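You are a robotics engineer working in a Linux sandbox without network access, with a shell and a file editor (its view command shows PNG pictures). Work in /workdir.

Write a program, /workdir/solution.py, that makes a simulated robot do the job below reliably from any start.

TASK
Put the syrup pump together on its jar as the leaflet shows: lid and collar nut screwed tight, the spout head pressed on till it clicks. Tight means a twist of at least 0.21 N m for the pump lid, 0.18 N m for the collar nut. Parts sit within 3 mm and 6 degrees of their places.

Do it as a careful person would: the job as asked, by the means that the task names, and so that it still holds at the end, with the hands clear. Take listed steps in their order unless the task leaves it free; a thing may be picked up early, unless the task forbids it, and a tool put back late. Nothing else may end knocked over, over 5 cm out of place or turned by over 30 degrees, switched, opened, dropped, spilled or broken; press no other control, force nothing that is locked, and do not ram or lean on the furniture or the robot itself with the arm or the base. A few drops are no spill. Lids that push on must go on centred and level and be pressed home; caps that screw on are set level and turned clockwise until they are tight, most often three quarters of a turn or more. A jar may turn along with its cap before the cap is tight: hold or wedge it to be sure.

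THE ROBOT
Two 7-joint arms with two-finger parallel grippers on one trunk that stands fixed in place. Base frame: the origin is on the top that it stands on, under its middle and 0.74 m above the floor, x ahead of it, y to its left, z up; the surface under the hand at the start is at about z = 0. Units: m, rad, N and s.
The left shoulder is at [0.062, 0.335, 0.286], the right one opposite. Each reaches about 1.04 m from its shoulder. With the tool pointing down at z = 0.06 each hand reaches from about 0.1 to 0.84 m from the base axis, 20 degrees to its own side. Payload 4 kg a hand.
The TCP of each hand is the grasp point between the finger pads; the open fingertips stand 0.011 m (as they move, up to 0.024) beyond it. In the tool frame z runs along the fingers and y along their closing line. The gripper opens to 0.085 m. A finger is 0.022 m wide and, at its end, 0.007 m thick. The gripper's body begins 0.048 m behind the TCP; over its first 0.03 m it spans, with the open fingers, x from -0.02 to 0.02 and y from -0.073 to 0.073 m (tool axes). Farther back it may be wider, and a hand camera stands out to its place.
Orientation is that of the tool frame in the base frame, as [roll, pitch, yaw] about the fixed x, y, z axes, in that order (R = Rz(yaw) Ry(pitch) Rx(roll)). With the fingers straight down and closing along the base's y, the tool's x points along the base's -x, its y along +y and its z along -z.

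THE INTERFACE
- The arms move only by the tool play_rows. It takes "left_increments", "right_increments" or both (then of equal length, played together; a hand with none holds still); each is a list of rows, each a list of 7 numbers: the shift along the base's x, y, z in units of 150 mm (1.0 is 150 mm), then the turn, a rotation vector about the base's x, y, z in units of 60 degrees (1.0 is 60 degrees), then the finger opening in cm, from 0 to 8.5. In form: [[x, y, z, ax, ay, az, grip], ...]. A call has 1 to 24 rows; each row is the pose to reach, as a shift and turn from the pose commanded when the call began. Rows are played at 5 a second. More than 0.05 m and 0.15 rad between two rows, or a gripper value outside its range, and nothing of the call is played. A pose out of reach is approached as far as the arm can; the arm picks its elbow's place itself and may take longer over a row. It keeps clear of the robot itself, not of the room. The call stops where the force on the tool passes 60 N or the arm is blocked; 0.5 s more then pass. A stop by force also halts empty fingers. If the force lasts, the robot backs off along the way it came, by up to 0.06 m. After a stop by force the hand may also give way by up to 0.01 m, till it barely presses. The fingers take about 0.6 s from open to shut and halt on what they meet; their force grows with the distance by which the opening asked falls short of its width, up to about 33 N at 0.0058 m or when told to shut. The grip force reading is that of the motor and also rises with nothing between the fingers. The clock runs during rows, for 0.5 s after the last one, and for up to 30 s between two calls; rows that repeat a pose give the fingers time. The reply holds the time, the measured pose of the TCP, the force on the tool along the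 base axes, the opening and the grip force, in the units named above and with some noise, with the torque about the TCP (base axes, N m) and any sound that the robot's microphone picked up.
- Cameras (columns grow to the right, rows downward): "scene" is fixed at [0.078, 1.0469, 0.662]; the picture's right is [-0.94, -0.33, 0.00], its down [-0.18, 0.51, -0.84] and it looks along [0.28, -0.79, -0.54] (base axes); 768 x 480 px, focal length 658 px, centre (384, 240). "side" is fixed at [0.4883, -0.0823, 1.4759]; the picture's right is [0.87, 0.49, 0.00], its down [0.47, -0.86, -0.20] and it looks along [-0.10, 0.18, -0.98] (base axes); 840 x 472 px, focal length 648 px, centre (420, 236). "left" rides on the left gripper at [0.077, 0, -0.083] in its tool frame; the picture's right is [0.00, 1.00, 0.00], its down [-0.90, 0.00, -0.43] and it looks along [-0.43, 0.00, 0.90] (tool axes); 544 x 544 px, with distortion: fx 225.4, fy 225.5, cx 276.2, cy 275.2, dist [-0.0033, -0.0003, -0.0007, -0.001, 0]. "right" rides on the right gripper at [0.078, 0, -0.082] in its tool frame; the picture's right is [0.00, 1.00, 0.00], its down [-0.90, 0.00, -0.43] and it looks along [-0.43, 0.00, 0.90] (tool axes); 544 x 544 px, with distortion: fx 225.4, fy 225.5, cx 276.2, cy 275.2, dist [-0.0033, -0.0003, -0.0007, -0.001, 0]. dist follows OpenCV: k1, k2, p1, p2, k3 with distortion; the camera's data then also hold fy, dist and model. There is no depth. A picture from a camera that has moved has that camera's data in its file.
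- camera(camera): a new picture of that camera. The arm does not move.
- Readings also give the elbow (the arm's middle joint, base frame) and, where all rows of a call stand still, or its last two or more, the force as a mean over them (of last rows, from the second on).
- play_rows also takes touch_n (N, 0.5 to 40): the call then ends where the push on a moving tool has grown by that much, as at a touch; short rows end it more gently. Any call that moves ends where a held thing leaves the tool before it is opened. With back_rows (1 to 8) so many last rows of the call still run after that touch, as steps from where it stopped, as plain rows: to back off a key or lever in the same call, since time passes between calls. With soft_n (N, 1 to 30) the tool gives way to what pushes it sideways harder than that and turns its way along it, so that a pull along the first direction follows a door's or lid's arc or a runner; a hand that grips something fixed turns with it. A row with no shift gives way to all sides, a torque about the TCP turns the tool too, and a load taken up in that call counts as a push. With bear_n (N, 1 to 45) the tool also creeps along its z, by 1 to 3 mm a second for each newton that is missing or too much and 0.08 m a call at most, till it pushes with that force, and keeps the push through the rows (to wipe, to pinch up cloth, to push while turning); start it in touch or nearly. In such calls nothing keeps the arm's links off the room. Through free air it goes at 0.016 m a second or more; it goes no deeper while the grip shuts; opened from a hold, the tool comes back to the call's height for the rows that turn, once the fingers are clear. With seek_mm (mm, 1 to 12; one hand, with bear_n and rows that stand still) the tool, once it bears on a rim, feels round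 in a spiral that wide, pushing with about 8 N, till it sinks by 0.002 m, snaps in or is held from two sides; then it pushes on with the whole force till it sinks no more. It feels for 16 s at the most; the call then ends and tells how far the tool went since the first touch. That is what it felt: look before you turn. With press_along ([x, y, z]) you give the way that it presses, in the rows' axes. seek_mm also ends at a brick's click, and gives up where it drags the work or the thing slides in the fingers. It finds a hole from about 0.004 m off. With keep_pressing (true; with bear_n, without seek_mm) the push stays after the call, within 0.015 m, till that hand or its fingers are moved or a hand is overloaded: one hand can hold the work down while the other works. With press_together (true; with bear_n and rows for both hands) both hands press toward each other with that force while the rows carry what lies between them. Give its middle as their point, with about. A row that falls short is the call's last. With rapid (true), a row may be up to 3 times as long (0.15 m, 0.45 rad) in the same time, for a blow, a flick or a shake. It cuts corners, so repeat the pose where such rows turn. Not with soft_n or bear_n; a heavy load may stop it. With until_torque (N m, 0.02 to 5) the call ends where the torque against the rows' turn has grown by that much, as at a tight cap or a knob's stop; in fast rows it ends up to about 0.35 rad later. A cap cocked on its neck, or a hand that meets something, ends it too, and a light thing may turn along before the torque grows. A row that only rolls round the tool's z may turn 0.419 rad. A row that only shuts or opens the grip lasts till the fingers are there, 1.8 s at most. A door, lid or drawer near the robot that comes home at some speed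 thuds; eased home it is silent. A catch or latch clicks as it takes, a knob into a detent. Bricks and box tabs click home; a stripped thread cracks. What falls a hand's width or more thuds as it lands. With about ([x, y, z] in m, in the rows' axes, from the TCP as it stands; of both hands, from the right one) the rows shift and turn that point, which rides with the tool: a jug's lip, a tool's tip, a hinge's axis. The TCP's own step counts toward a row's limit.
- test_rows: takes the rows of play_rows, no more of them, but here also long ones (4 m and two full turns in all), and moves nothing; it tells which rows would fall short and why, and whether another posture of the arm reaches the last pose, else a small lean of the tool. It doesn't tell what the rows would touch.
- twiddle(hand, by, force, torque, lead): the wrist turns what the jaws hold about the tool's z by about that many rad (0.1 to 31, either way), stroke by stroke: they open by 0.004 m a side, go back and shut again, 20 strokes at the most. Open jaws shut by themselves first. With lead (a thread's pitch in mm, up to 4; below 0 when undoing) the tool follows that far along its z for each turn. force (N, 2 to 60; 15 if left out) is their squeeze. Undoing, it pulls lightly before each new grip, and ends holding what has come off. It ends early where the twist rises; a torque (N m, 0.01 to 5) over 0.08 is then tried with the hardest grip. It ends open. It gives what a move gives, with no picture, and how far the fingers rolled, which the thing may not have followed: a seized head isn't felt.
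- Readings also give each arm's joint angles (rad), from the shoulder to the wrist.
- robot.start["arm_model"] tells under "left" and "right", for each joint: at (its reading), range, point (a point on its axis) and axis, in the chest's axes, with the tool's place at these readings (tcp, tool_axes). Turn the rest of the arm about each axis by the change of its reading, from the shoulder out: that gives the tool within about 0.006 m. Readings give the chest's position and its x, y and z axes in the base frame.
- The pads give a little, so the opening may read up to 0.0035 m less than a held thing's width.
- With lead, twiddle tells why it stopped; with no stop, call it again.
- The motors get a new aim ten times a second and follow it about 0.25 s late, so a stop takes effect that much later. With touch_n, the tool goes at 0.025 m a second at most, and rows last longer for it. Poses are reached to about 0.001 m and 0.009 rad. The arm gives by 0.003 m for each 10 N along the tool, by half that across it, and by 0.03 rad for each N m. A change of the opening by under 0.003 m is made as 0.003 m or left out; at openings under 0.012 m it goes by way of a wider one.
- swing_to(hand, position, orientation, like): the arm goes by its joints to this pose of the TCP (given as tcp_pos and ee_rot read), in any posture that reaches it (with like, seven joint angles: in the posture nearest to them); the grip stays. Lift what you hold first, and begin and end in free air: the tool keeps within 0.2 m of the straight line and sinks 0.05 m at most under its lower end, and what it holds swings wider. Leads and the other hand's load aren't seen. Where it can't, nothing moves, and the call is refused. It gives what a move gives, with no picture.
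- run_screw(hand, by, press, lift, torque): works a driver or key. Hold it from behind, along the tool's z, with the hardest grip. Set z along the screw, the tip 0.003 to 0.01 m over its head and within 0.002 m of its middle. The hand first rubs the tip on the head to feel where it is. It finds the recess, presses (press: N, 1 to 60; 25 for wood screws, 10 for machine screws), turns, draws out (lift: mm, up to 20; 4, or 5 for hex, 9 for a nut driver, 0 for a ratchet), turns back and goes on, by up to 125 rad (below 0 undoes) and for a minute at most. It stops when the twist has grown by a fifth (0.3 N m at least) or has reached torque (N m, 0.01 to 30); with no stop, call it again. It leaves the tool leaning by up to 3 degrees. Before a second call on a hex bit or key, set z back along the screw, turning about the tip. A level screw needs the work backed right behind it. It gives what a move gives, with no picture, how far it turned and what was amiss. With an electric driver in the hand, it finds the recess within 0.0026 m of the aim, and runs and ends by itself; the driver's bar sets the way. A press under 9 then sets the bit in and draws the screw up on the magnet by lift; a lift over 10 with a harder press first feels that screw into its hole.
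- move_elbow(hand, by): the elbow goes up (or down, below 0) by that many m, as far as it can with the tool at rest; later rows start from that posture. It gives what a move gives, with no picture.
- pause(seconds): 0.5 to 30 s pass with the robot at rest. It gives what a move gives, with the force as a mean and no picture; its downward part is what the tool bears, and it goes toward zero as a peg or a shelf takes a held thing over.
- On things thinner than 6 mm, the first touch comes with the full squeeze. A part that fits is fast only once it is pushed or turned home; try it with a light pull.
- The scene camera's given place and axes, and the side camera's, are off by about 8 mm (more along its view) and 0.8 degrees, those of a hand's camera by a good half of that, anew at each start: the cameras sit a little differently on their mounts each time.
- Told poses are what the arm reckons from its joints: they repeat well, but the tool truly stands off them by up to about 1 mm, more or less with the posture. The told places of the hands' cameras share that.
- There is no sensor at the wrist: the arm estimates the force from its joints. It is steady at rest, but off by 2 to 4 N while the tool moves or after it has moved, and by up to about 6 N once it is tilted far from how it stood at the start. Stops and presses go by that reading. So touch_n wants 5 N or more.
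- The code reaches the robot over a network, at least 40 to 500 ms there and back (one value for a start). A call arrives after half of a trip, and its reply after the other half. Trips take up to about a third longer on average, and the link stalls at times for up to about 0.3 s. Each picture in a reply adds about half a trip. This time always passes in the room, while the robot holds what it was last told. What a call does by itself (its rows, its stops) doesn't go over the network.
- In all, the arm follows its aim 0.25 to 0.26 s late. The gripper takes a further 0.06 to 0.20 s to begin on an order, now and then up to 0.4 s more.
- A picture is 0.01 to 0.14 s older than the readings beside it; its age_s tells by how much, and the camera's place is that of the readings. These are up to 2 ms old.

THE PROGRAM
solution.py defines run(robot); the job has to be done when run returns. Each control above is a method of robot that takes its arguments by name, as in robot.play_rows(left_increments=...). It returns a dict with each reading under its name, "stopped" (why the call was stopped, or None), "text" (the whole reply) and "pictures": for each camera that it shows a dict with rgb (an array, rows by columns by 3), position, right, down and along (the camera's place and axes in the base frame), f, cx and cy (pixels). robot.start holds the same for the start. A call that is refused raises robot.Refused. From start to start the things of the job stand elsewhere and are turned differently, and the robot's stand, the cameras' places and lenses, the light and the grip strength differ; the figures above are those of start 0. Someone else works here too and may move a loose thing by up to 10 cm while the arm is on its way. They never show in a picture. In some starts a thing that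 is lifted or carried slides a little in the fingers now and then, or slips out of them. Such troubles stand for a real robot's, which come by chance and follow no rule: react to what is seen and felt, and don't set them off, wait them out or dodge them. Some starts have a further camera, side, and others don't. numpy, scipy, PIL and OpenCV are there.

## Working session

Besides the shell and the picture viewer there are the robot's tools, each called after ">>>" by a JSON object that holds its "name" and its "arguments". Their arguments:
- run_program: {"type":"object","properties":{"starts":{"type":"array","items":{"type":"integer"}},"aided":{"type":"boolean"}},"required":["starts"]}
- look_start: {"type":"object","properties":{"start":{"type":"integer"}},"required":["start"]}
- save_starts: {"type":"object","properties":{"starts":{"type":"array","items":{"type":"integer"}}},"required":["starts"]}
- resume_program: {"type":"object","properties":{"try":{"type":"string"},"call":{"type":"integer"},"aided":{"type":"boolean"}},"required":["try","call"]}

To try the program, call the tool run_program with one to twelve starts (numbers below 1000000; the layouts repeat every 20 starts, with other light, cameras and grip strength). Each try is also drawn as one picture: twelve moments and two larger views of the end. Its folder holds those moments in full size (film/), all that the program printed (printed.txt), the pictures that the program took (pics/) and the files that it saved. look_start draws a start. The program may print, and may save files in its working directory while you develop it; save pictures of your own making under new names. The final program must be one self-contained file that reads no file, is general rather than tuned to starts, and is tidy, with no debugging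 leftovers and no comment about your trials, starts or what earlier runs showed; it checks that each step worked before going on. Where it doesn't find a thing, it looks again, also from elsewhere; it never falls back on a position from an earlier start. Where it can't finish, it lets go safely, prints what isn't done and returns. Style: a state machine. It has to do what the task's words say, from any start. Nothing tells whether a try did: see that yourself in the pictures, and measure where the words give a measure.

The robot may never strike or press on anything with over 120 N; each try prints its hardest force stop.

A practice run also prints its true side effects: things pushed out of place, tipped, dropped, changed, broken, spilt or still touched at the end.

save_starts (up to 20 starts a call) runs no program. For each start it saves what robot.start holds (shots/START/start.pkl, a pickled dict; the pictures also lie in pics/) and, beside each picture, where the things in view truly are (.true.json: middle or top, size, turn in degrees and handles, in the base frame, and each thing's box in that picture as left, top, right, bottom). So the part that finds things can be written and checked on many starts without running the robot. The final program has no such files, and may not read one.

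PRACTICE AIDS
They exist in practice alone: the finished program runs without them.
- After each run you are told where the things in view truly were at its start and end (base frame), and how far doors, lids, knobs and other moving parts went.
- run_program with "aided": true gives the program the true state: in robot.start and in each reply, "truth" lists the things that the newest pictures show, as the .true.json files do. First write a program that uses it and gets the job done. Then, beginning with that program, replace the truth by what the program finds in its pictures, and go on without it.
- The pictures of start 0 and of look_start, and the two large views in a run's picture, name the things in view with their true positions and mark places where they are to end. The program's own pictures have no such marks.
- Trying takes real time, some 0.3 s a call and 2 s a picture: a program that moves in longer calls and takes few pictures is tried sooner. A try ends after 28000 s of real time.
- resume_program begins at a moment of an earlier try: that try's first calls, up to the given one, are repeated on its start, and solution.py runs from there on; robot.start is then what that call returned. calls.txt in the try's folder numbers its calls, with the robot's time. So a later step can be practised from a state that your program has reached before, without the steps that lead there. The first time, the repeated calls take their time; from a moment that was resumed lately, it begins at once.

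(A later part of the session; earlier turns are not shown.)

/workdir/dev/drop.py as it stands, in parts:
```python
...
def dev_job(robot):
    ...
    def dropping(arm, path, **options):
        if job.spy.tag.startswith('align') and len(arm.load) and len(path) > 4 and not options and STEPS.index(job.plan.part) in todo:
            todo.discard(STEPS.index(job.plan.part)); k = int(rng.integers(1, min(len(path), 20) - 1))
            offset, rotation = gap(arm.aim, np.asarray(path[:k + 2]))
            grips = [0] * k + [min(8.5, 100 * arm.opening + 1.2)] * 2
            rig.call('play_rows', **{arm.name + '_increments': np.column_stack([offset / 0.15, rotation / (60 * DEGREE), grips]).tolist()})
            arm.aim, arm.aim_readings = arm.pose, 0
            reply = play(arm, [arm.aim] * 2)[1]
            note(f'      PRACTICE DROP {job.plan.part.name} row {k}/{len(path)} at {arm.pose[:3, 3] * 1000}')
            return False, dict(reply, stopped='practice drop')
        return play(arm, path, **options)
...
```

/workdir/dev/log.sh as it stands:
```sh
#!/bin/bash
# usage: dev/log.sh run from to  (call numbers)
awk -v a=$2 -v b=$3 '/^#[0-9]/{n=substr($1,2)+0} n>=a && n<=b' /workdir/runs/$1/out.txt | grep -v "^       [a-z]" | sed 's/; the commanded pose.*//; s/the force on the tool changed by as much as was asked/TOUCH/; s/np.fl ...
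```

>>> {"name": "run_program", "arguments": {"starts": [100,101,102,103,104,105,106,107,108,109,110,111], "aided": true}}

```text
start 100: the program ran to its end; ended at 1061 s after 496 calls; force stops 0; side effects: none; picture: runs/016_start100/film.png
truly, at the start (base frame, m): syrup jar middle [0.421, 0.135, 0.058], turned -1.0 degrees; pump barrel middle [0.252, -0.164, 0.022], turned 13.0 degrees; valve ball middle [0.213, 0.24, 0.007], turned -9.0 degrees; pump spring middle [0.541, -0.06, 0.023], turned -37.0 degrees; pump plunger middle [0.301, -0.089, 0.054], turned -106.0 degrees; guide bush middle [0.357, 0.237, 0.013], turned 88.0 degrees; portion ring middle [0.303, 0.306, 0.008], turned -176.0 degrees; pump lid middle [0.447, 0.49, 0.022], turned -153.0 degrees; collar nut middle [0.232, 0.319, 0.014], turned -176.0 degrees; spout head middle [0.176, 0.153, 0.013], turned -60.0 degrees; leaflet middle [0.645, 0.49, 0.133], turned -91.0 degrees; drain rack middle [0.308, -0.065, 0.027], turned -106.0 degrees
truly, at the end (base frame, m): syrup jar middle [0.421, 0.135, 0.058], turned -1.0 degrees; pump barrel middle [0.421, 0.135, 0.088], turned -83.0 degrees; valve ball middle [0.421, 0.135, 0.091], turned -65.0 degrees; pump spring middle [0.422, 0.135, 0.109], turned -90.0 degrees; pump plunger middle [0.421, 0.135, 0.177], turned -110.0 degrees; guide bush middle [0.421, 0.135, 0.162], turned 86.0 degrees; portion ring middle [0.422, 0.135, 0.182], turned -176.0 degrees; pump lid middle [0.421, 0.135, 0.127], turned 35.0 degrees; collar nut middle [0.421, 0.135, 0.15], turned -143.0 degrees; spout head middle [0.453, 0.135, 0.224], turned 0.0 degrees
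approach: the pump lid is not where it was
align: a move ended early: practice drop
align: a move ended early: practice drop
the pump is put together

start 101: the program ran to its end; ended at 890 s after 445 calls; force stops 0; side effects: none; picture: runs/016_start101/film.png
truly, at the start (base frame, m): syrup jar middle [0.413, 0.131, 0.058], turned -116.0 degrees; pump barrel middle [0.251, -0.233, 0.016], turned 153.0 degrees; valve ball middle [0.172, 0.053, 0.007], turned 145.0 degrees; pump spring middle [0.269, 0.054, 0.023], turned -42.0 degrees; pump plunger middle [0.255, -0.145, 0.054], turned 155.0 degrees; guide bush middle [0.116, -0.2, 0.013], turned -56.0 degrees; portion ring middle [0.296, 0.003, 0.008], turned -2.0 degrees; pump lid middle [0.619, 0.045, 0.022], turned -53.0 degrees; collar nut middle [0.681, -0.132, 0.014], turned 79.0 degrees; spout head middle [0.799, 0.02, 0.013], turned 101.0 degrees; leaflet middle [0.665, -0.336, 0.133], turned 172.0 degrees; drain rack middle [0.277, -0.156, 0.027], turned 155.0 degrees
truly, at the end (base frame, m): syrup jar middle [0.414, 0.131, 0.058], turned -116.0 degrees; pump barrel middle [0.413, 0.131, 0.088], turned -162.0 degrees; valve ball middle [0.413, 0.131, 0.091], turned -84.0 degrees; pump spring middle [0.414, 0.131, 0.109], turned -42.0 degrees; pump plunger middle [0.413, 0.131, 0.177], turned 113.0 degrees; guide bush middle [0.413, 0.131, 0.162], turned -152.0 degrees; portion ring middle [0.414, 0.13, 0.182], turned -12.0 degrees; pump lid middle [0.414, 0.131, 0.127], turned 123.0 degrees; collar nut middle [0.414, 0.131, 0.15], turned 75.0 degrees; spout head middle [0.4, 0.102, 0.224], turned -115.0 degrees
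align: a move ended early: practice drop
align: a move ended early: practice drop
the pump is put together

start 102: the program ran to its end; ended at 781 s after 432 calls; force stops 0; side effects: none; picture: runs/016_start102/film.png
truly, at the start (base frame, m): syrup jar middle [0.484, 0.009, 0.058], turned -173.0 degrees; pump barrel middle [0.374, -0.157, 0.014], turned 127.0 degrees; valve ball middle [0.589, -0.192, 0.007], turned -43.0 degrees; pump spring middle [0.42, -0.2, 0.023], turned 19.0 degrees; pump plunger middle [0.216, -0.148, 0.054], turned -172.0 degrees; guide bush middle [0.081, 0.048, 0.013], turned 157.0 degrees; portion ring middle [0.308, -0.01, 0.008], turned 70.0 degrees; pump lid middle [0.725, -0.113, 0.022], turned -83.0 degrees; collar nut middle [0.593, 0.133, 0.014], turned -168.0 degrees; spout head middle [0.756, 0.004, 0.013], turned 1.0 degrees; leaflet middle [0.761, -0.334, 0.133], turned -176.0 degrees; drain rack middle [0.241, -0.144, 0.027], turned -172.0 degrees
truly, at the end (base frame, m): syrup jar middle [0.484, 0.009, 0.058], turned -172.0 degrees; pump barrel middle [0.485, 0.008, 0.088], turned 55.0 degrees; pump spring middle [0.485, 0.009, 0.109], turned 6.0 degrees; pump plunger middle [0.485, 0.009, 0.177], turned 140.0 degrees; guide bush middle [0.485, 0.008, 0.162], turned 34.0 degrees; portion ring middle [0.485, 0.009, 0.182], turned 70.0 degrees; pump lid middle [0.484, 0.009, 0.127], turned 96.0 degrees; collar nut middle [0.484, 0.009, 0.15], turned -180.0 degrees; spout head middle [0.453, 0.005, 0.223], turned -172.0 degrees
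align: a move ended early: practice drop
align: a move ended early: practice drop
the pump is put together

start 103: the program ran to its end; ended at 870 s after 469 calls; force stops 0; side effects: none; picture: runs/016_start103/film.png
truly, at the start (base frame, m): syrup jar middle [0.49, -0.107, 0.058], turned 8.0 degrees; pump barrel middle [0.174, -0.17, 0.014], turned -80.0 degrees; valve ball middle [0.056, -0.125, 0.007], turned -21.0 degrees; pump spring middle [0.48, 0.006, 0.023], turned -69.0 degrees; pump plunger middle [0.171, -0.016, 0.054], turned 160.0 degrees; guide bush middle [0.472, 0.126, 0.013], turned 81.0 degrees; portion ring middle [0.33, 0.127, 0.008], turned 128.0 degrees; pump lid middle [0.7, -0.103, 0.022], turned 31.0 degrees; collar nut middle [0.589, 0.195, 0.014], turned 30.0 degrees; spout head middle [0.83, -0.029, 0.013], turned -75.0 degrees
truly, at the end (base frame, m): syrup jar middle [0.491, -0.105, 0.058], turned 8.0 degrees; pump barrel middle [0.491, -0.105, 0.088], turned -36.0 degrees; valve ball middle [0.491, -0.105, 0.091], turned -92.0 degrees; pump spring middle [0.491, -0.104, 0.109], turned -63.0 degrees; pump plunger middle [0.491, -0.105, 0.177], turned 165.0 degrees; guide bush middle [0.491, -0.105, 0.162], turned 86.0 degrees; portion ring middle [0.492, -0.105, 0.182], turned 160.0 degrees; pump lid middle [0.491, -0.105, 0.127], turned -154.0 degrees; collar nut middle [0.491, -0.105, 0.15], turned -2.0 degrees; spout head middle [0.523, -0.101, 0.225], turned 7.0 degrees
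align: a move ended early: practice drop
approach: the pump lid is not where it was
align: a move ended early: practice drop
the pump is put together

start 104: the program ran to its end; ended at 965 s after 502 calls; force stops 0; side effects: none; picture: runs/016_start104/film.png
truly, at the start (base frame, m): syrup jar middle [0.174, -0.012, 0.058], turned 79.0 degrees; pump barrel middle [0.293, -0.306, 0.014], turned -89.0 degrees; valve ball middle [0.215, -0.289, 0.007], turned 9.0 degrees; pump spring middle [0.252, -0.205, 0.023], turned -66.0 degrees; pump plunger middle [0.349, -0.206, 0.054], turned -93.0 degrees; guide bush middle [0.523, -0.121, 0.013], turned 121.0 degrees; portion ring middle [0.17, -0.171, 0.008], turned -82.0 degrees; pump lid middle [0.162, 0.194, 0.022], turned 85.0 degrees; collar nut middle [0.236, 0.385, 0.014], turned -131.0 degrees; spout head middle [0.413, 0.063, 0.013], turned -138.0 degrees; drain rack middle [0.351, -0.181, 0.027], turned -93.0 degrees; leaflet middle [0.461, 0.402, 0.133], turned -79.0 degrees
truly, at the end (base frame, m): syrup jar middle [0.174, -0.012, 0.058], turned 79.0 degrees; pump barrel middle [0.174, -0.012, 0.088], turned 101.0 degrees; valve ball middle [0.174, -0.012, 0.092], turned 64.0 degrees; pump spring middle [0.174, -0.012, 0.109], turned -69.0 degrees; pump plunger middle [0.174, -0.012, 0.177], turned -91.0 degrees; guide bush middle [0.174, -0.012, 0.162], turned -29.0 degrees; portion ring middle [0.174, -0.012, 0.182], turned -122.0 degrees; pump lid middle [0.174, -0.012, 0.127], turned -49.0 degrees; collar nut middle [0.174, -0.012, 0.15], turned -139.0 degrees; spout head middle [0.179, 0.02, 0.222], turned 82.0 degrees; leaflet middle [0.461, 0.402, 0.133],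 turned -79.0 degrees
set_down: a move ended early: stopped in row 7 (right hand): the held thing left the tool; the commanded pose is now the measured one
align: a move ended early: practice drop
align: a move ended early: practice drop
the pump is put together

start 105: the program ran to its end; ended at 775 s after 409 calls; force stops 0; side effects: none; picture: runs/016_start105/film.png
truly, at the start (base frame, m): syrup jar middle [0.195, 0.096, 0.058], turned -156.0 degrees; pump barrel middle [0.511, -0.142, 0.014], turned 105.0 degrees; valve ball middle [0.289, 0.229, 0.007], turned -61.0 degrees; pump spring middle [0.407, 0.169, 0.023], turned -105.0 degrees; pump plunger middle [0.449, -0.009, 0.054], turned -93.0 degrees; guide bush middle [0.277, -0.033, 0.013], turned -28.0 degrees; portion ring middle [0.28, -0.107, 0.008], turned -22.0 degrees; pump lid middle [0.302, 0.368, 0.022], turned 88.0 degrees; collar nut middle [0.219, 0.25, 0.014], turned -27.0 degrees; spout head middle [0.131, 0.532, 0.013], turned 34.0 degrees; leaflet middle [0.565, 0.4, 0.133], turned -92.0 degrees; drain rack middle [0.45, 0.016, 0.027], turned -93.0 degrees
truly, at the end (base frame, m): syrup jar middle [0.195, 0.097, 0.058], turned -156.0 degrees; pump barrel middle [0.195, 0.097, 0.088], turned 151.0 degrees; valve ball middle [0.195, 0.097, 0.091], turned -145.0 degrees; pump spring middle [0.195, 0.098, 0.109], turned -115.0 degrees; pump plunger middle [0.195, 0.097, 0.177], turned -111.0 degrees; guide bush middle [0.195, 0.098, 0.162], turned -29.0 degrees; portion ring middle [0.195, 0.097, 0.182], turned -21.0 degrees; pump lid middle [0.195, 0.097, 0.127], turned -145.0 degrees; collar nut middle [0.195, 0.097, 0.15], turned -34.0 degrees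; spout head middle [0.166, 0.084, 0.224], turned -155.0 degrees
align: a move ended early: practice drop
align: a move ended early: practice drop
the pump is put together

start 106: the program ran to its end; ended at 764 s after 421 calls; force stops 0; side effects: none; picture: runs/016_start106/film.png
truly, at the start (base frame, m): syrup jar middle [0.373, 0.082, 0.058], turned -80.0 degrees; pump barrel middle [0.434, -0.133, 0.016], turned -27.0 degrees; valve ball middle [0.431, -0.383, 0.007], turned 87.0 degrees; pump spring middle [0.489, -0.291, 0.023], turned 59.0 degrees; pump plunger middle [0.371, -0.211, 0.054], turned -91.0 degrees; guide bush middle [0.218, -0.306, 0.013], turned -83.0 degrees; portion ring middle [0.442, -0.273, 0.008], turned -125.0 degrees; pump lid middle [0.374, 0.303, 0.022], turned -87.0 degrees; collar nut middle [0.192, 0.177, 0.014], turned 124.0 degrees; spout head middle [0.194, 0.043, 0.013], turned -132.0 degrees; leaflet middle [0.629, 0.252, 0.133], turned -94.0 degrees; drain rack middle [0.372, -0.186, 0.027], turned -91.0 degrees
truly, at the end (base frame, m): syrup jar middle [0.373, 0.082, 0.058], turned -80.0 degrees; pump barrel middle [0.374, 0.082, 0.088], turned -149.0 degrees; pump spring middle [0.375, 0.082, 0.109], turned 63.0 degrees; pump plunger middle [0.374, 0.081, 0.177], turned -27.0 degrees; guide bush middle [0.374, 0.082, 0.162], turned -117.0 degrees; portion ring middle [0.374, 0.081, 0.182], turned -117.0 degrees; pump lid middle [0.373, 0.082, 0.127], turned 97.0 degrees; collar nut middle [0.373, 0.082, 0.15], turned 94.0 degrees; spout head middle [0.379, 0.05, 0.224], turned -81.0 degrees
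align: a move ended early: practice drop
align: a move ended early: practice drop
the pump is put together

start 107: the program ran to its end; ended at 810 s after 422 calls; force stops 0; side effects: none; picture: runs/016_start107/film.png
truly, at the start (base frame, m): syrup jar middle [0.257, 0.205, 0.058], turned -45.0 degrees; pump barrel middle [0.329, -0.202, 0.014], turned 163.0 degrees; valve ball middle [0.228, -0.136, 0.007], turned 91.0 degrees; pump spring middle [0.403, 0.017, 0.023], turned 124.0 degrees; pump plunger middle [0.424, -0.162, 0.054], turned -107.0 degrees; guide bush middle [0.318, -0.147, 0.013], turned -120.0 degrees; portion ring middle [0.174, 0.062, 0.008], turned -142.0 degrees; pump lid middle [0.266, 0.427, 0.022], turned 49.0 degrees; collar nut middle [0.562, 0.111, 0.014], turned 9.0 degrees; spout head middle [0.428, 0.178, 0.013], turned -110.0 degrees; drain rack middle [0.432, -0.138, 0.027], turned -107.0 degrees; leaflet middle [0.638, 0.409, 0.133], turned -90.0 degrees
truly, at the end (base frame, m): syrup jar middle [0.256, 0.204, 0.058], turned -45.0 degrees; pump barrel middle [0.256, 0.204, 0.088], turned 119.0 degrees; valve ball middle [0.256, 0.204, 0.091], turned -104.0 degrees; pump spring middle [0.256, 0.203, 0.109], turned 119.0 degrees; pump plunger middle [0.256, 0.203, 0.177], turned -106.0 degrees; guide bush middle [0.256, 0.204, 0.162], turned -121.0 degrees; portion ring middle [0.256, 0.203, 0.182], turned -141.0 degrees; pump lid middle [0.256, 0.204, 0.127], turned -153.0 degrees; collar nut middle [0.256, 0.204, 0.15], turned -1.0 degrees; spout head middle [0.278, 0.179, 0.224], turned -46.0 degrees
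align: a move ended early: practice drop
check: the valve ball is not in the barrel
align: a move ended early: practice drop
the pump is put together

start 108: the program ran to its end; ended at 986 s after 510 calls; force stops 0; side effects: none; picture: runs/016_start108/film.png
truly, at the start (base frame, m): syrup jar middle [0.274, 0.041, 0.058], turned -86.0 degrees; pump barrel middle [0.331, -0.34, 0.014], turned -36.0 degrees; valve ball middle [0.188, -0.103, 0.007], turned -76.0 degrees; pump spring middle [0.561, -0.142, 0.023], turned -16.0 degrees; pump plunger middle [0.329, -0.186, 0.054], turned -88.0 degrees; guide bush middle [0.415, -0.23, 0.013], turned -130.0 degrees; portion ring middle [0.269, -0.288, 0.008], turned 75.0 degrees; pump lid middle [0.332, 0.223, 0.022], turned 6.0 degrees; collar nut middle [0.156, 0.282, 0.014], turned -1.0 degrees; spout head middle [0.503, -0.036, 0.013], turned -59.0 degrees; leaflet middle [0.637, 0.293, 0.133], turned -89.0 degrees; drain rack middle [0.328, -0.161, 0.027], turned -88.0 degrees
truly, at the end (base frame, m): syrup jar middle [0.274, 0.041, 0.058], turned -86.0 degrees; pump barrel middle [0.274, 0.041, 0.088], turned -141.0 degrees; valve ball middle [0.274, 0.041, 0.091], turned 4.0 degrees; pump spring middle [0.274, 0.04, 0.109], turned -28.0 degrees; pump plunger middle [0.274, 0.041, 0.177], turned -92.0 degrees; guide bush middle [0.274, 0.041, 0.162], turned -127.0 degrees; portion ring middle [0.274, 0.041, 0.182], turned 75.0 degrees; pump lid middle [0.274, 0.041, 0.127], turned -171.0 degrees; collar nut middle [0.274, 0.041, 0.15], turned -140.0 degrees; spout head middle [0.275, 0.009, 0.224], turned -88.0 degrees
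align: a move ended early: practice drop
align: a move ended early: practice drop
the pump is put together

start 109: the program ran to its end; ended at 931 s after 521 calls; force stops 0; side effects: none; picture: runs/016_start109/film.png
truly, at the start (base frame, m): syrup jar middle [0.384, 0.086, 0.058], turned -90.0 degrees; pump barrel middle [0.251, 0.051, 0.014], turned 161.0 degrees; valve ball middle [0.437, -0.016, 0.007], turned 36.0 degrees; pump spring middle [0.281, -0.167, 0.023], turned 126.0 degrees; pump plunger middle [0.428, -0.225, 0.054], turned -78.0 degrees; guide bush middle [0.327, -0.065, 0.013], turned 158.0 degrees; portion ring middle [0.273, -0.229, 0.008], turned 0.0 degrees; pump lid middle [0.411, 0.307, 0.022], turned -22.0 degrees; collar nut middle [0.219, -0.077, 0.014], turned -111.0 degrees; spout head middle [0.251, 0.246, 0.013], turned 159.0 degrees; drain rack middle [0.423, -0.2, 0.027], turned -78.0 degrees; leaflet middle [0.648, 0.344, 0.133], turned -85.0 degrees
truly, at the end (base frame, m): syrup jar middle [0.384, 0.086, 0.058], turned -90.0 degrees; pump barrel middle [0.384, 0.086, 0.088], turned 127.0 degrees; valve ball middle [0.384, 0.086, 0.091], turned -171.0 degrees; pump spring middle [0.385, 0.085, 0.109], turned 95.0 degrees; pump plunger middle [0.384, 0.086, 0.177], turned -82.0 degrees; guide bush middle [0.385, 0.086, 0.162], turned 157.0 degrees; portion ring middle [0.385, 0.086, 0.182], turned -30.0 degrees; pump lid middle [0.384, 0.086, 0.127], turned 150.0 degrees; collar nut middle [0.384, 0.086, 0.15], turned 165.0 degrees; spout head middle [0.384, 0.054, 0.224], turned -90.0 degrees
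align: a move ended early: practice drop
align: a move ended early: practice drop
align: a move ended early: stopped in row 10 (left hand): the held thing left the tool; the commanded pose is now the measured one
the pump is put together

start 110: the program ran to its end; ended at 844 s after 451 calls; force stops 0; side effects: pump bush on the floor; picture: runs/016_start110/film.png
truly, at the start (base frame, m): syrup jar middle [0.352, 0.222, 0.058], turned 90.0 degrees; pump barrel middle [0.146, -0.002, 0.014], turned -89.0 degrees; valve ball middle [0.343, -0.238, 0.007], turned 65.0 degrees; pump spring middle [0.18, 0.115, 0.023], turned -78.0 degrees; pump plunger middle [0.309, -0.032, 0.054], turned -105.0 degrees; guide bush middle [0.539, 0.086, 0.013], turned 104.0 degrees; portion ring middle [0.27, -0.157, 0.008], turned -136.0 degrees; pump lid middle [0.347, 0.384, 0.022], turned 83.0 degrees; collar nut middle [0.194, 0.225, 0.014], turned 11.0 degrees; spout head middle [0.152, 0.451, 0.013], turned -132.0 degrees; leaflet middle [0.541, 0.367, 0.133], turned -90.0 degrees; drain rack middle [0.315, -0.007, 0.027], turned -105.0 degrees
truly, at the end (base frame, m): syrup jar middle [0.352, 0.222, 0.058], turned 90.0 degrees; pump barrel middle [0.352, 0.223, 0.088], turned 162.0 degrees; valve ball middle [0.352, 0.223, 0.091], turned -64.0 degrees; pump spring middle [0.352, 0.223, 0.109], turned -82.0 degrees; pump plunger middle [0.351, 0.223, 0.177], turned -105.0 degrees; guide bush middle [0.643, -0.829, -0.726], turned -165.0 degrees; portion ring middle [0.27, -0.157, 0.008], turned -136.0 degrees; pump lid middle [0.352, 0.222, 0.127], turned -94.0 degrees; collar nut middle [0.194, 0.225, 0.014], turned 11.0 degrees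; spout head middle [0.152, 0.451, 0.013], turned -132.0 degrees; leaflet middle [0.541, 0.367, 0.133], turned -90.0 degrees; drain rack middle [0.315, -0.007, 0.027], turned -105.0 degrees
align: a move ended early: practice drop
align: a move ended early: practice drop
set_down: a move ended early: stopped in row 12 (right hand): the held thing left the tool; the commanded pose is now the measured one
not done: guide bush, collar nut, portion ring, spout head

start 111: the program ran to its end; ended at 1044 s after 549 calls; force stops 0; side effects: none; picture: runs/016_start111/film.png
truly, at the start (base frame, m): syrup jar middle [0.34, 0.076, 0.058], turned -95.0 degrees; pump barrel middle [0.397, -0.227, 0.016], turned 49.0 degrees; valve ball middle [0.246, -0.231, 0.007], turned -121.0 degrees; pump spring middle [0.439, -0.031, 0.023], turned -173.0 degrees; pump plunger middle [0.463, -0.24, 0.054], turned -109.0 degrees; guide bush middle [0.176, -0.007, 0.013], turned 178.0 degrees; portion ring middle [0.333, -0.111, 0.008], turned 120.0 degrees; pump lid middle [0.36, 0.277, 0.022], turned -81.0 degrees; collar nut middle [0.192, 0.115, 0.014], turned 48.0 degrees; spout head middle [0.177, 0.433, 0.013], turned 117.0 degrees; drain rack middle [0.472, -0.217, 0.027], turned -109.0 degrees; leaflet middle [0.591, 0.421, 0.133], turned -95.0 degrees
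truly, at the end (base frame, m): syrup jar middle [0.346, 0.078, 0.058], turned -104.0 degrees; pump barrel middle [0.346, 0.078, 0.088], turned -142.0 degrees; valve ball middle [0.346, 0.078, 0.091], turned -112.0 degrees; pump spring middle [0.346, 0.079, 0.109], turned -167.0 degrees; pump plunger middle [0.346, 0.078, 0.177], turned -105.0 degrees; guide bush middle [0.346, 0.078, 0.162], turned 178.0 degrees; portion ring middle [0.346, 0.078, 0.182], turned 123.0 degrees; pump lid middle [0.346, 0.078, 0.127], turned -179.0 degrees; collar nut middle [0.346, 0.078, 0.15], turned 133.0 degrees; spout head middle [0.339, 0.047, 0.223], turned -101.0 degrees
align: a move ended early: practice drop
align: the pump lid slipped out of the fingers
approach: the pump lid is not where it was
align: a move ended early: practice drop
the pump is put together
```

```bash
cd /workdir && export OMP_NUM_THREADS=1; python3 dev/t_slips.py 016 | cut -c1-260; for r in 100 101 102 103 104 105 106 107 108 109 110 111; do echo "$r: $(grep -E 'PRACTICE|OTHERWISE|^insert|^check|final False|search' runs/016_start$r/out.txt | sed -E 's/ +/ /g; s/ row .*//; s/ cpu.*//; s/ err.*//; s/plan (left|right) //; s/PRACTICE //; s/ final False//; s/cost [0-9.]+ //; s/(pump|guide|collar|portion|valve) //g' | tr '\n' ';' | cut -c1-420)"; done
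```

```text
16_start103 align pump lid stopped in row 4 ( of 7 t since grip 2.8 grip at [ 0.697 -0.104  0.036] from [ 0.697 -0.103  0.055] stop [ 0.636 -0.179  0.114] ends ([0.697, -0.108, 0.022], 0)
16_start104 set_down pump barrel stopped in row 7 ( of 10 t since grip 3.4 grip at [ 0.255 -0.306  0.03 ] from [ 0.255 -0.306  0.05 ] stop [ 0.428 -0.365  0.091] ends ([0.371, -0.403, 0.014], 87)
16_start109 align spout head stopped in row 10  of 15 t since grip 4.2 grip at [0.284 0.234 0.026] from [0.284 0.234 0.046] stop [0.264 0.09  0.146] ends ([0.221, 0.063, 0.013], 90)
16_start110 set_down guide bush stopped in row 12  of 24 t since grip 4.5 grip at [ 0.381 -0.388  0.025] from [ 0.38  -0.388  0.045] stop [ 0.468 -0.334  0.279] ends ([0.643, -0.829, -0.726], 122)
100: #26 t=55 search lid; DROP barrel; DROP spring;#275 t=598 search spring; spring tilt 120 to lean 90 w 0.0202;
101:  DROP lid; DROP barrel; spout head tilt 30 to lean 0 w 0.0378;
102:  DROP bush; bush tilt 90 to lean 51 w 0.0338; LIES OTHERWISE bush; DROP nut;
103:  DROP lid; DROP nut; spout head tilt 30 to lean 0 w 0.0378;
104:  barrel tilt 105 to lean 87 w 0.0282; DROP bush; bush tilt 135 to lean 66 w 0.0338; DROP spout head;
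105:  DROP lid; DROP plunger;
106:  DROP plunger; DROP ring;
107:  DROP ball;check: the ball is not in the barrel; DROP plunger;
108:  DROP nut; DROP spout head; spout head tilt 135 to lean 90 w 0.0378; spout head tilt 73 to lean 15 w 0.0098; spout head tilt 73 to lean 15 w 0.0098;
109:  DROP lid; DROP nut; spout head tilt 73 to lean 15 w 0.0098; spout head tilt 73 to lean 15 w 0.0098;
110:  barrel tilt 105 to lean 87 w 0.0282; DROP barrel; DROP bush; bush tilt 75 to lean 10 w 0.0338; bush tilt 75 to lean 10 w 0.0338;#325 t=585 search bush; bush tilt 75 to lean 10 w 0.0338;#365 t=672 search bush; bush tilt 75 to lean 10 w 0.0338;#391 t=724 search bush; bush tilt 75 to lean 10 w 0.0338;#421 t=780 search bush; bush tilt 75 to lean 10 w 0.0338;#450 t=841 search bush;
111:  DROP lid; lid tilt 75 to lean 30 w 0.0516; lid tilt 75 to lean 30 w 0.0516; DROP nut;
```

```bash
cd /workdir && dev/log.sh 016_start111 25 110 200 | grep -v twist | head -60; grep -n "left the tool" -B12 runs/016_start110/out.txt | cut -c1-200 | grep -v "^[0-9]*-       [a-z]" | head -30
```

```text
#26 t=37 choose pump lid
      plan left pump lid cost 1.38 tilt 15 to lean 0 w 0.0516 final True cpu 1.0
#26 t=37 approach pump lid
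      refind pump lid 1.29 err [-0.5 -0.2 -0.6] 0.0deg
      refind pump lid 1.19 err [-0.3  0.1 -0.8] 0.0deg
#34 t=73 grip pump lid
       #37 t=77.9 p=[0.3633, 0.2786, 0.0356] yaw=-2.829 q7=2.039 F=[0.1, -0.2, 2.0] T=[0.04, -0.12, 0.01] w=0.0512 g=45.7
#37 t=78 lift pump lid
#38 t=79 align pump lid
      PRACTICE DROP pump lid row 1/6 at [355.6 222.6 139.4]
align: a move ended early: practice drop
#40 t=82 recover pump lid
#43 t=85 survey pump lid
      on pump pump lid 0.19 off [-1.1 -2.7 -0.4] lean 4.0 yaw -0.1 err [ -13.8 -202.5  109.7] 4.0deg
      top [ -9. -54.  79.  71.] walls [(array([1., 0., 0.]), (0.7750000000000006))]
#71 t=138 choose pump lid
      plan left pump lid cost 1.38 tilt 15 to lean 0 w 0.0516 final True cpu 0.9
#71 t=138 approach pump lid
      refind pump lid 1.25 err [-0.4 -0.4 -0.6] 0.0deg
      refind pump lid 1.18 err [-0.3 -0.2 -0.9] 0.0deg
#78 t=162 grip pump lid
       #81 t=167.0 p=[0.357, 0.2761, 0.0358] yaw=-3.033 q7=2.56 F=[1.6, -0.8, -0.5] T=[0.19, 0.13, 0.02] w=0.052 g=46.9
#81 t=167 lift pump lid
#82 t=168 align pump lid
align: the pump lid slipped out of the fingers
#85 t=172 recover pump lid
#88 t=175 survey pump lid
      on pump pump lid 0.18 off [-1.2 -2.7 -0.6] lean 3.1 yaw -0.2 err [ -25.7 -229.3   90.4] 144.3deg
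      top [ -9. -54.  79.  71.] walls [(array([1., 0., 0.]), (0.7750000000000006))]
193-#277 t=497 approach guide bush
194-      refind guide bush 1.13 err [1.  2.7 0. ] 4.7deg
195-      refind guide bush 1.15 err [0.8 2.4 0.4] 4.7deg
196-#284 t=519 choose guide bush
197-      plan right guide bush cost 5.79 tilt 75 to lean 10 w 0.0338 final False cpu 0.7
198-#284 t=519 approach guide bush
199-      refind guide bush 1.11 err [0.8 1.9 0. ] 4.7deg
200-      refind guide bush 1.12 err [0.6 1.7 0.4] 5.1deg
201-#290 t=525 grip guide bush
202-       #293 t=529.7 p=[0.3807, -0.3883, 0.025] yaw=-2.012 q7=-0.061 F=[1.5, 1.4, -2.3] T=[0.07, 0.01, 0.24] w=0.0332 g=37.1
203-#293 t=530 lift guide bush
204-#294 t=531 set_down guide bush
205:   #295 play_rows: heard: thud | stopped in row 12 (right hand): the held thing left the tool; the commanded pose is now the measured one
206:set_down: a move ended early: stopped in row 12 (right hand): the held thing left the tool; the commanded pose is now the measured one
```

```bash
cd /workdir; ls; wc -l src/*.py; ls runs | tail -30
```

```text
build.py
dev
pics
runs
shots
solution.py
src
src_015
start0
view
   142 src/10_geometry.py
   149 src/15_shapes.py
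   206 src/20_parts.py
   217 src/30_arm.py
   265 src/40_planner.py
   180 src/50_vision.py
   191 src/60_finding.py
   154 src/65_eyes.py
   178 src/70_holds.py
   470 src/80_job.py
  2152 total
014_start79
014_start80
014_start81
014_start82
014_start83
014_start91
015_start84
015_start85
015_start86
015_start87
015_start88
015_start89
015_start90
015_start92
015_start93
015_start94
015_start95
015_start98
016_start100
016_start101
016_start102
016_start103
016_start104
016_start105
016_start106
016_start107
016_start108
016_start109
016_start110
016_start111
```

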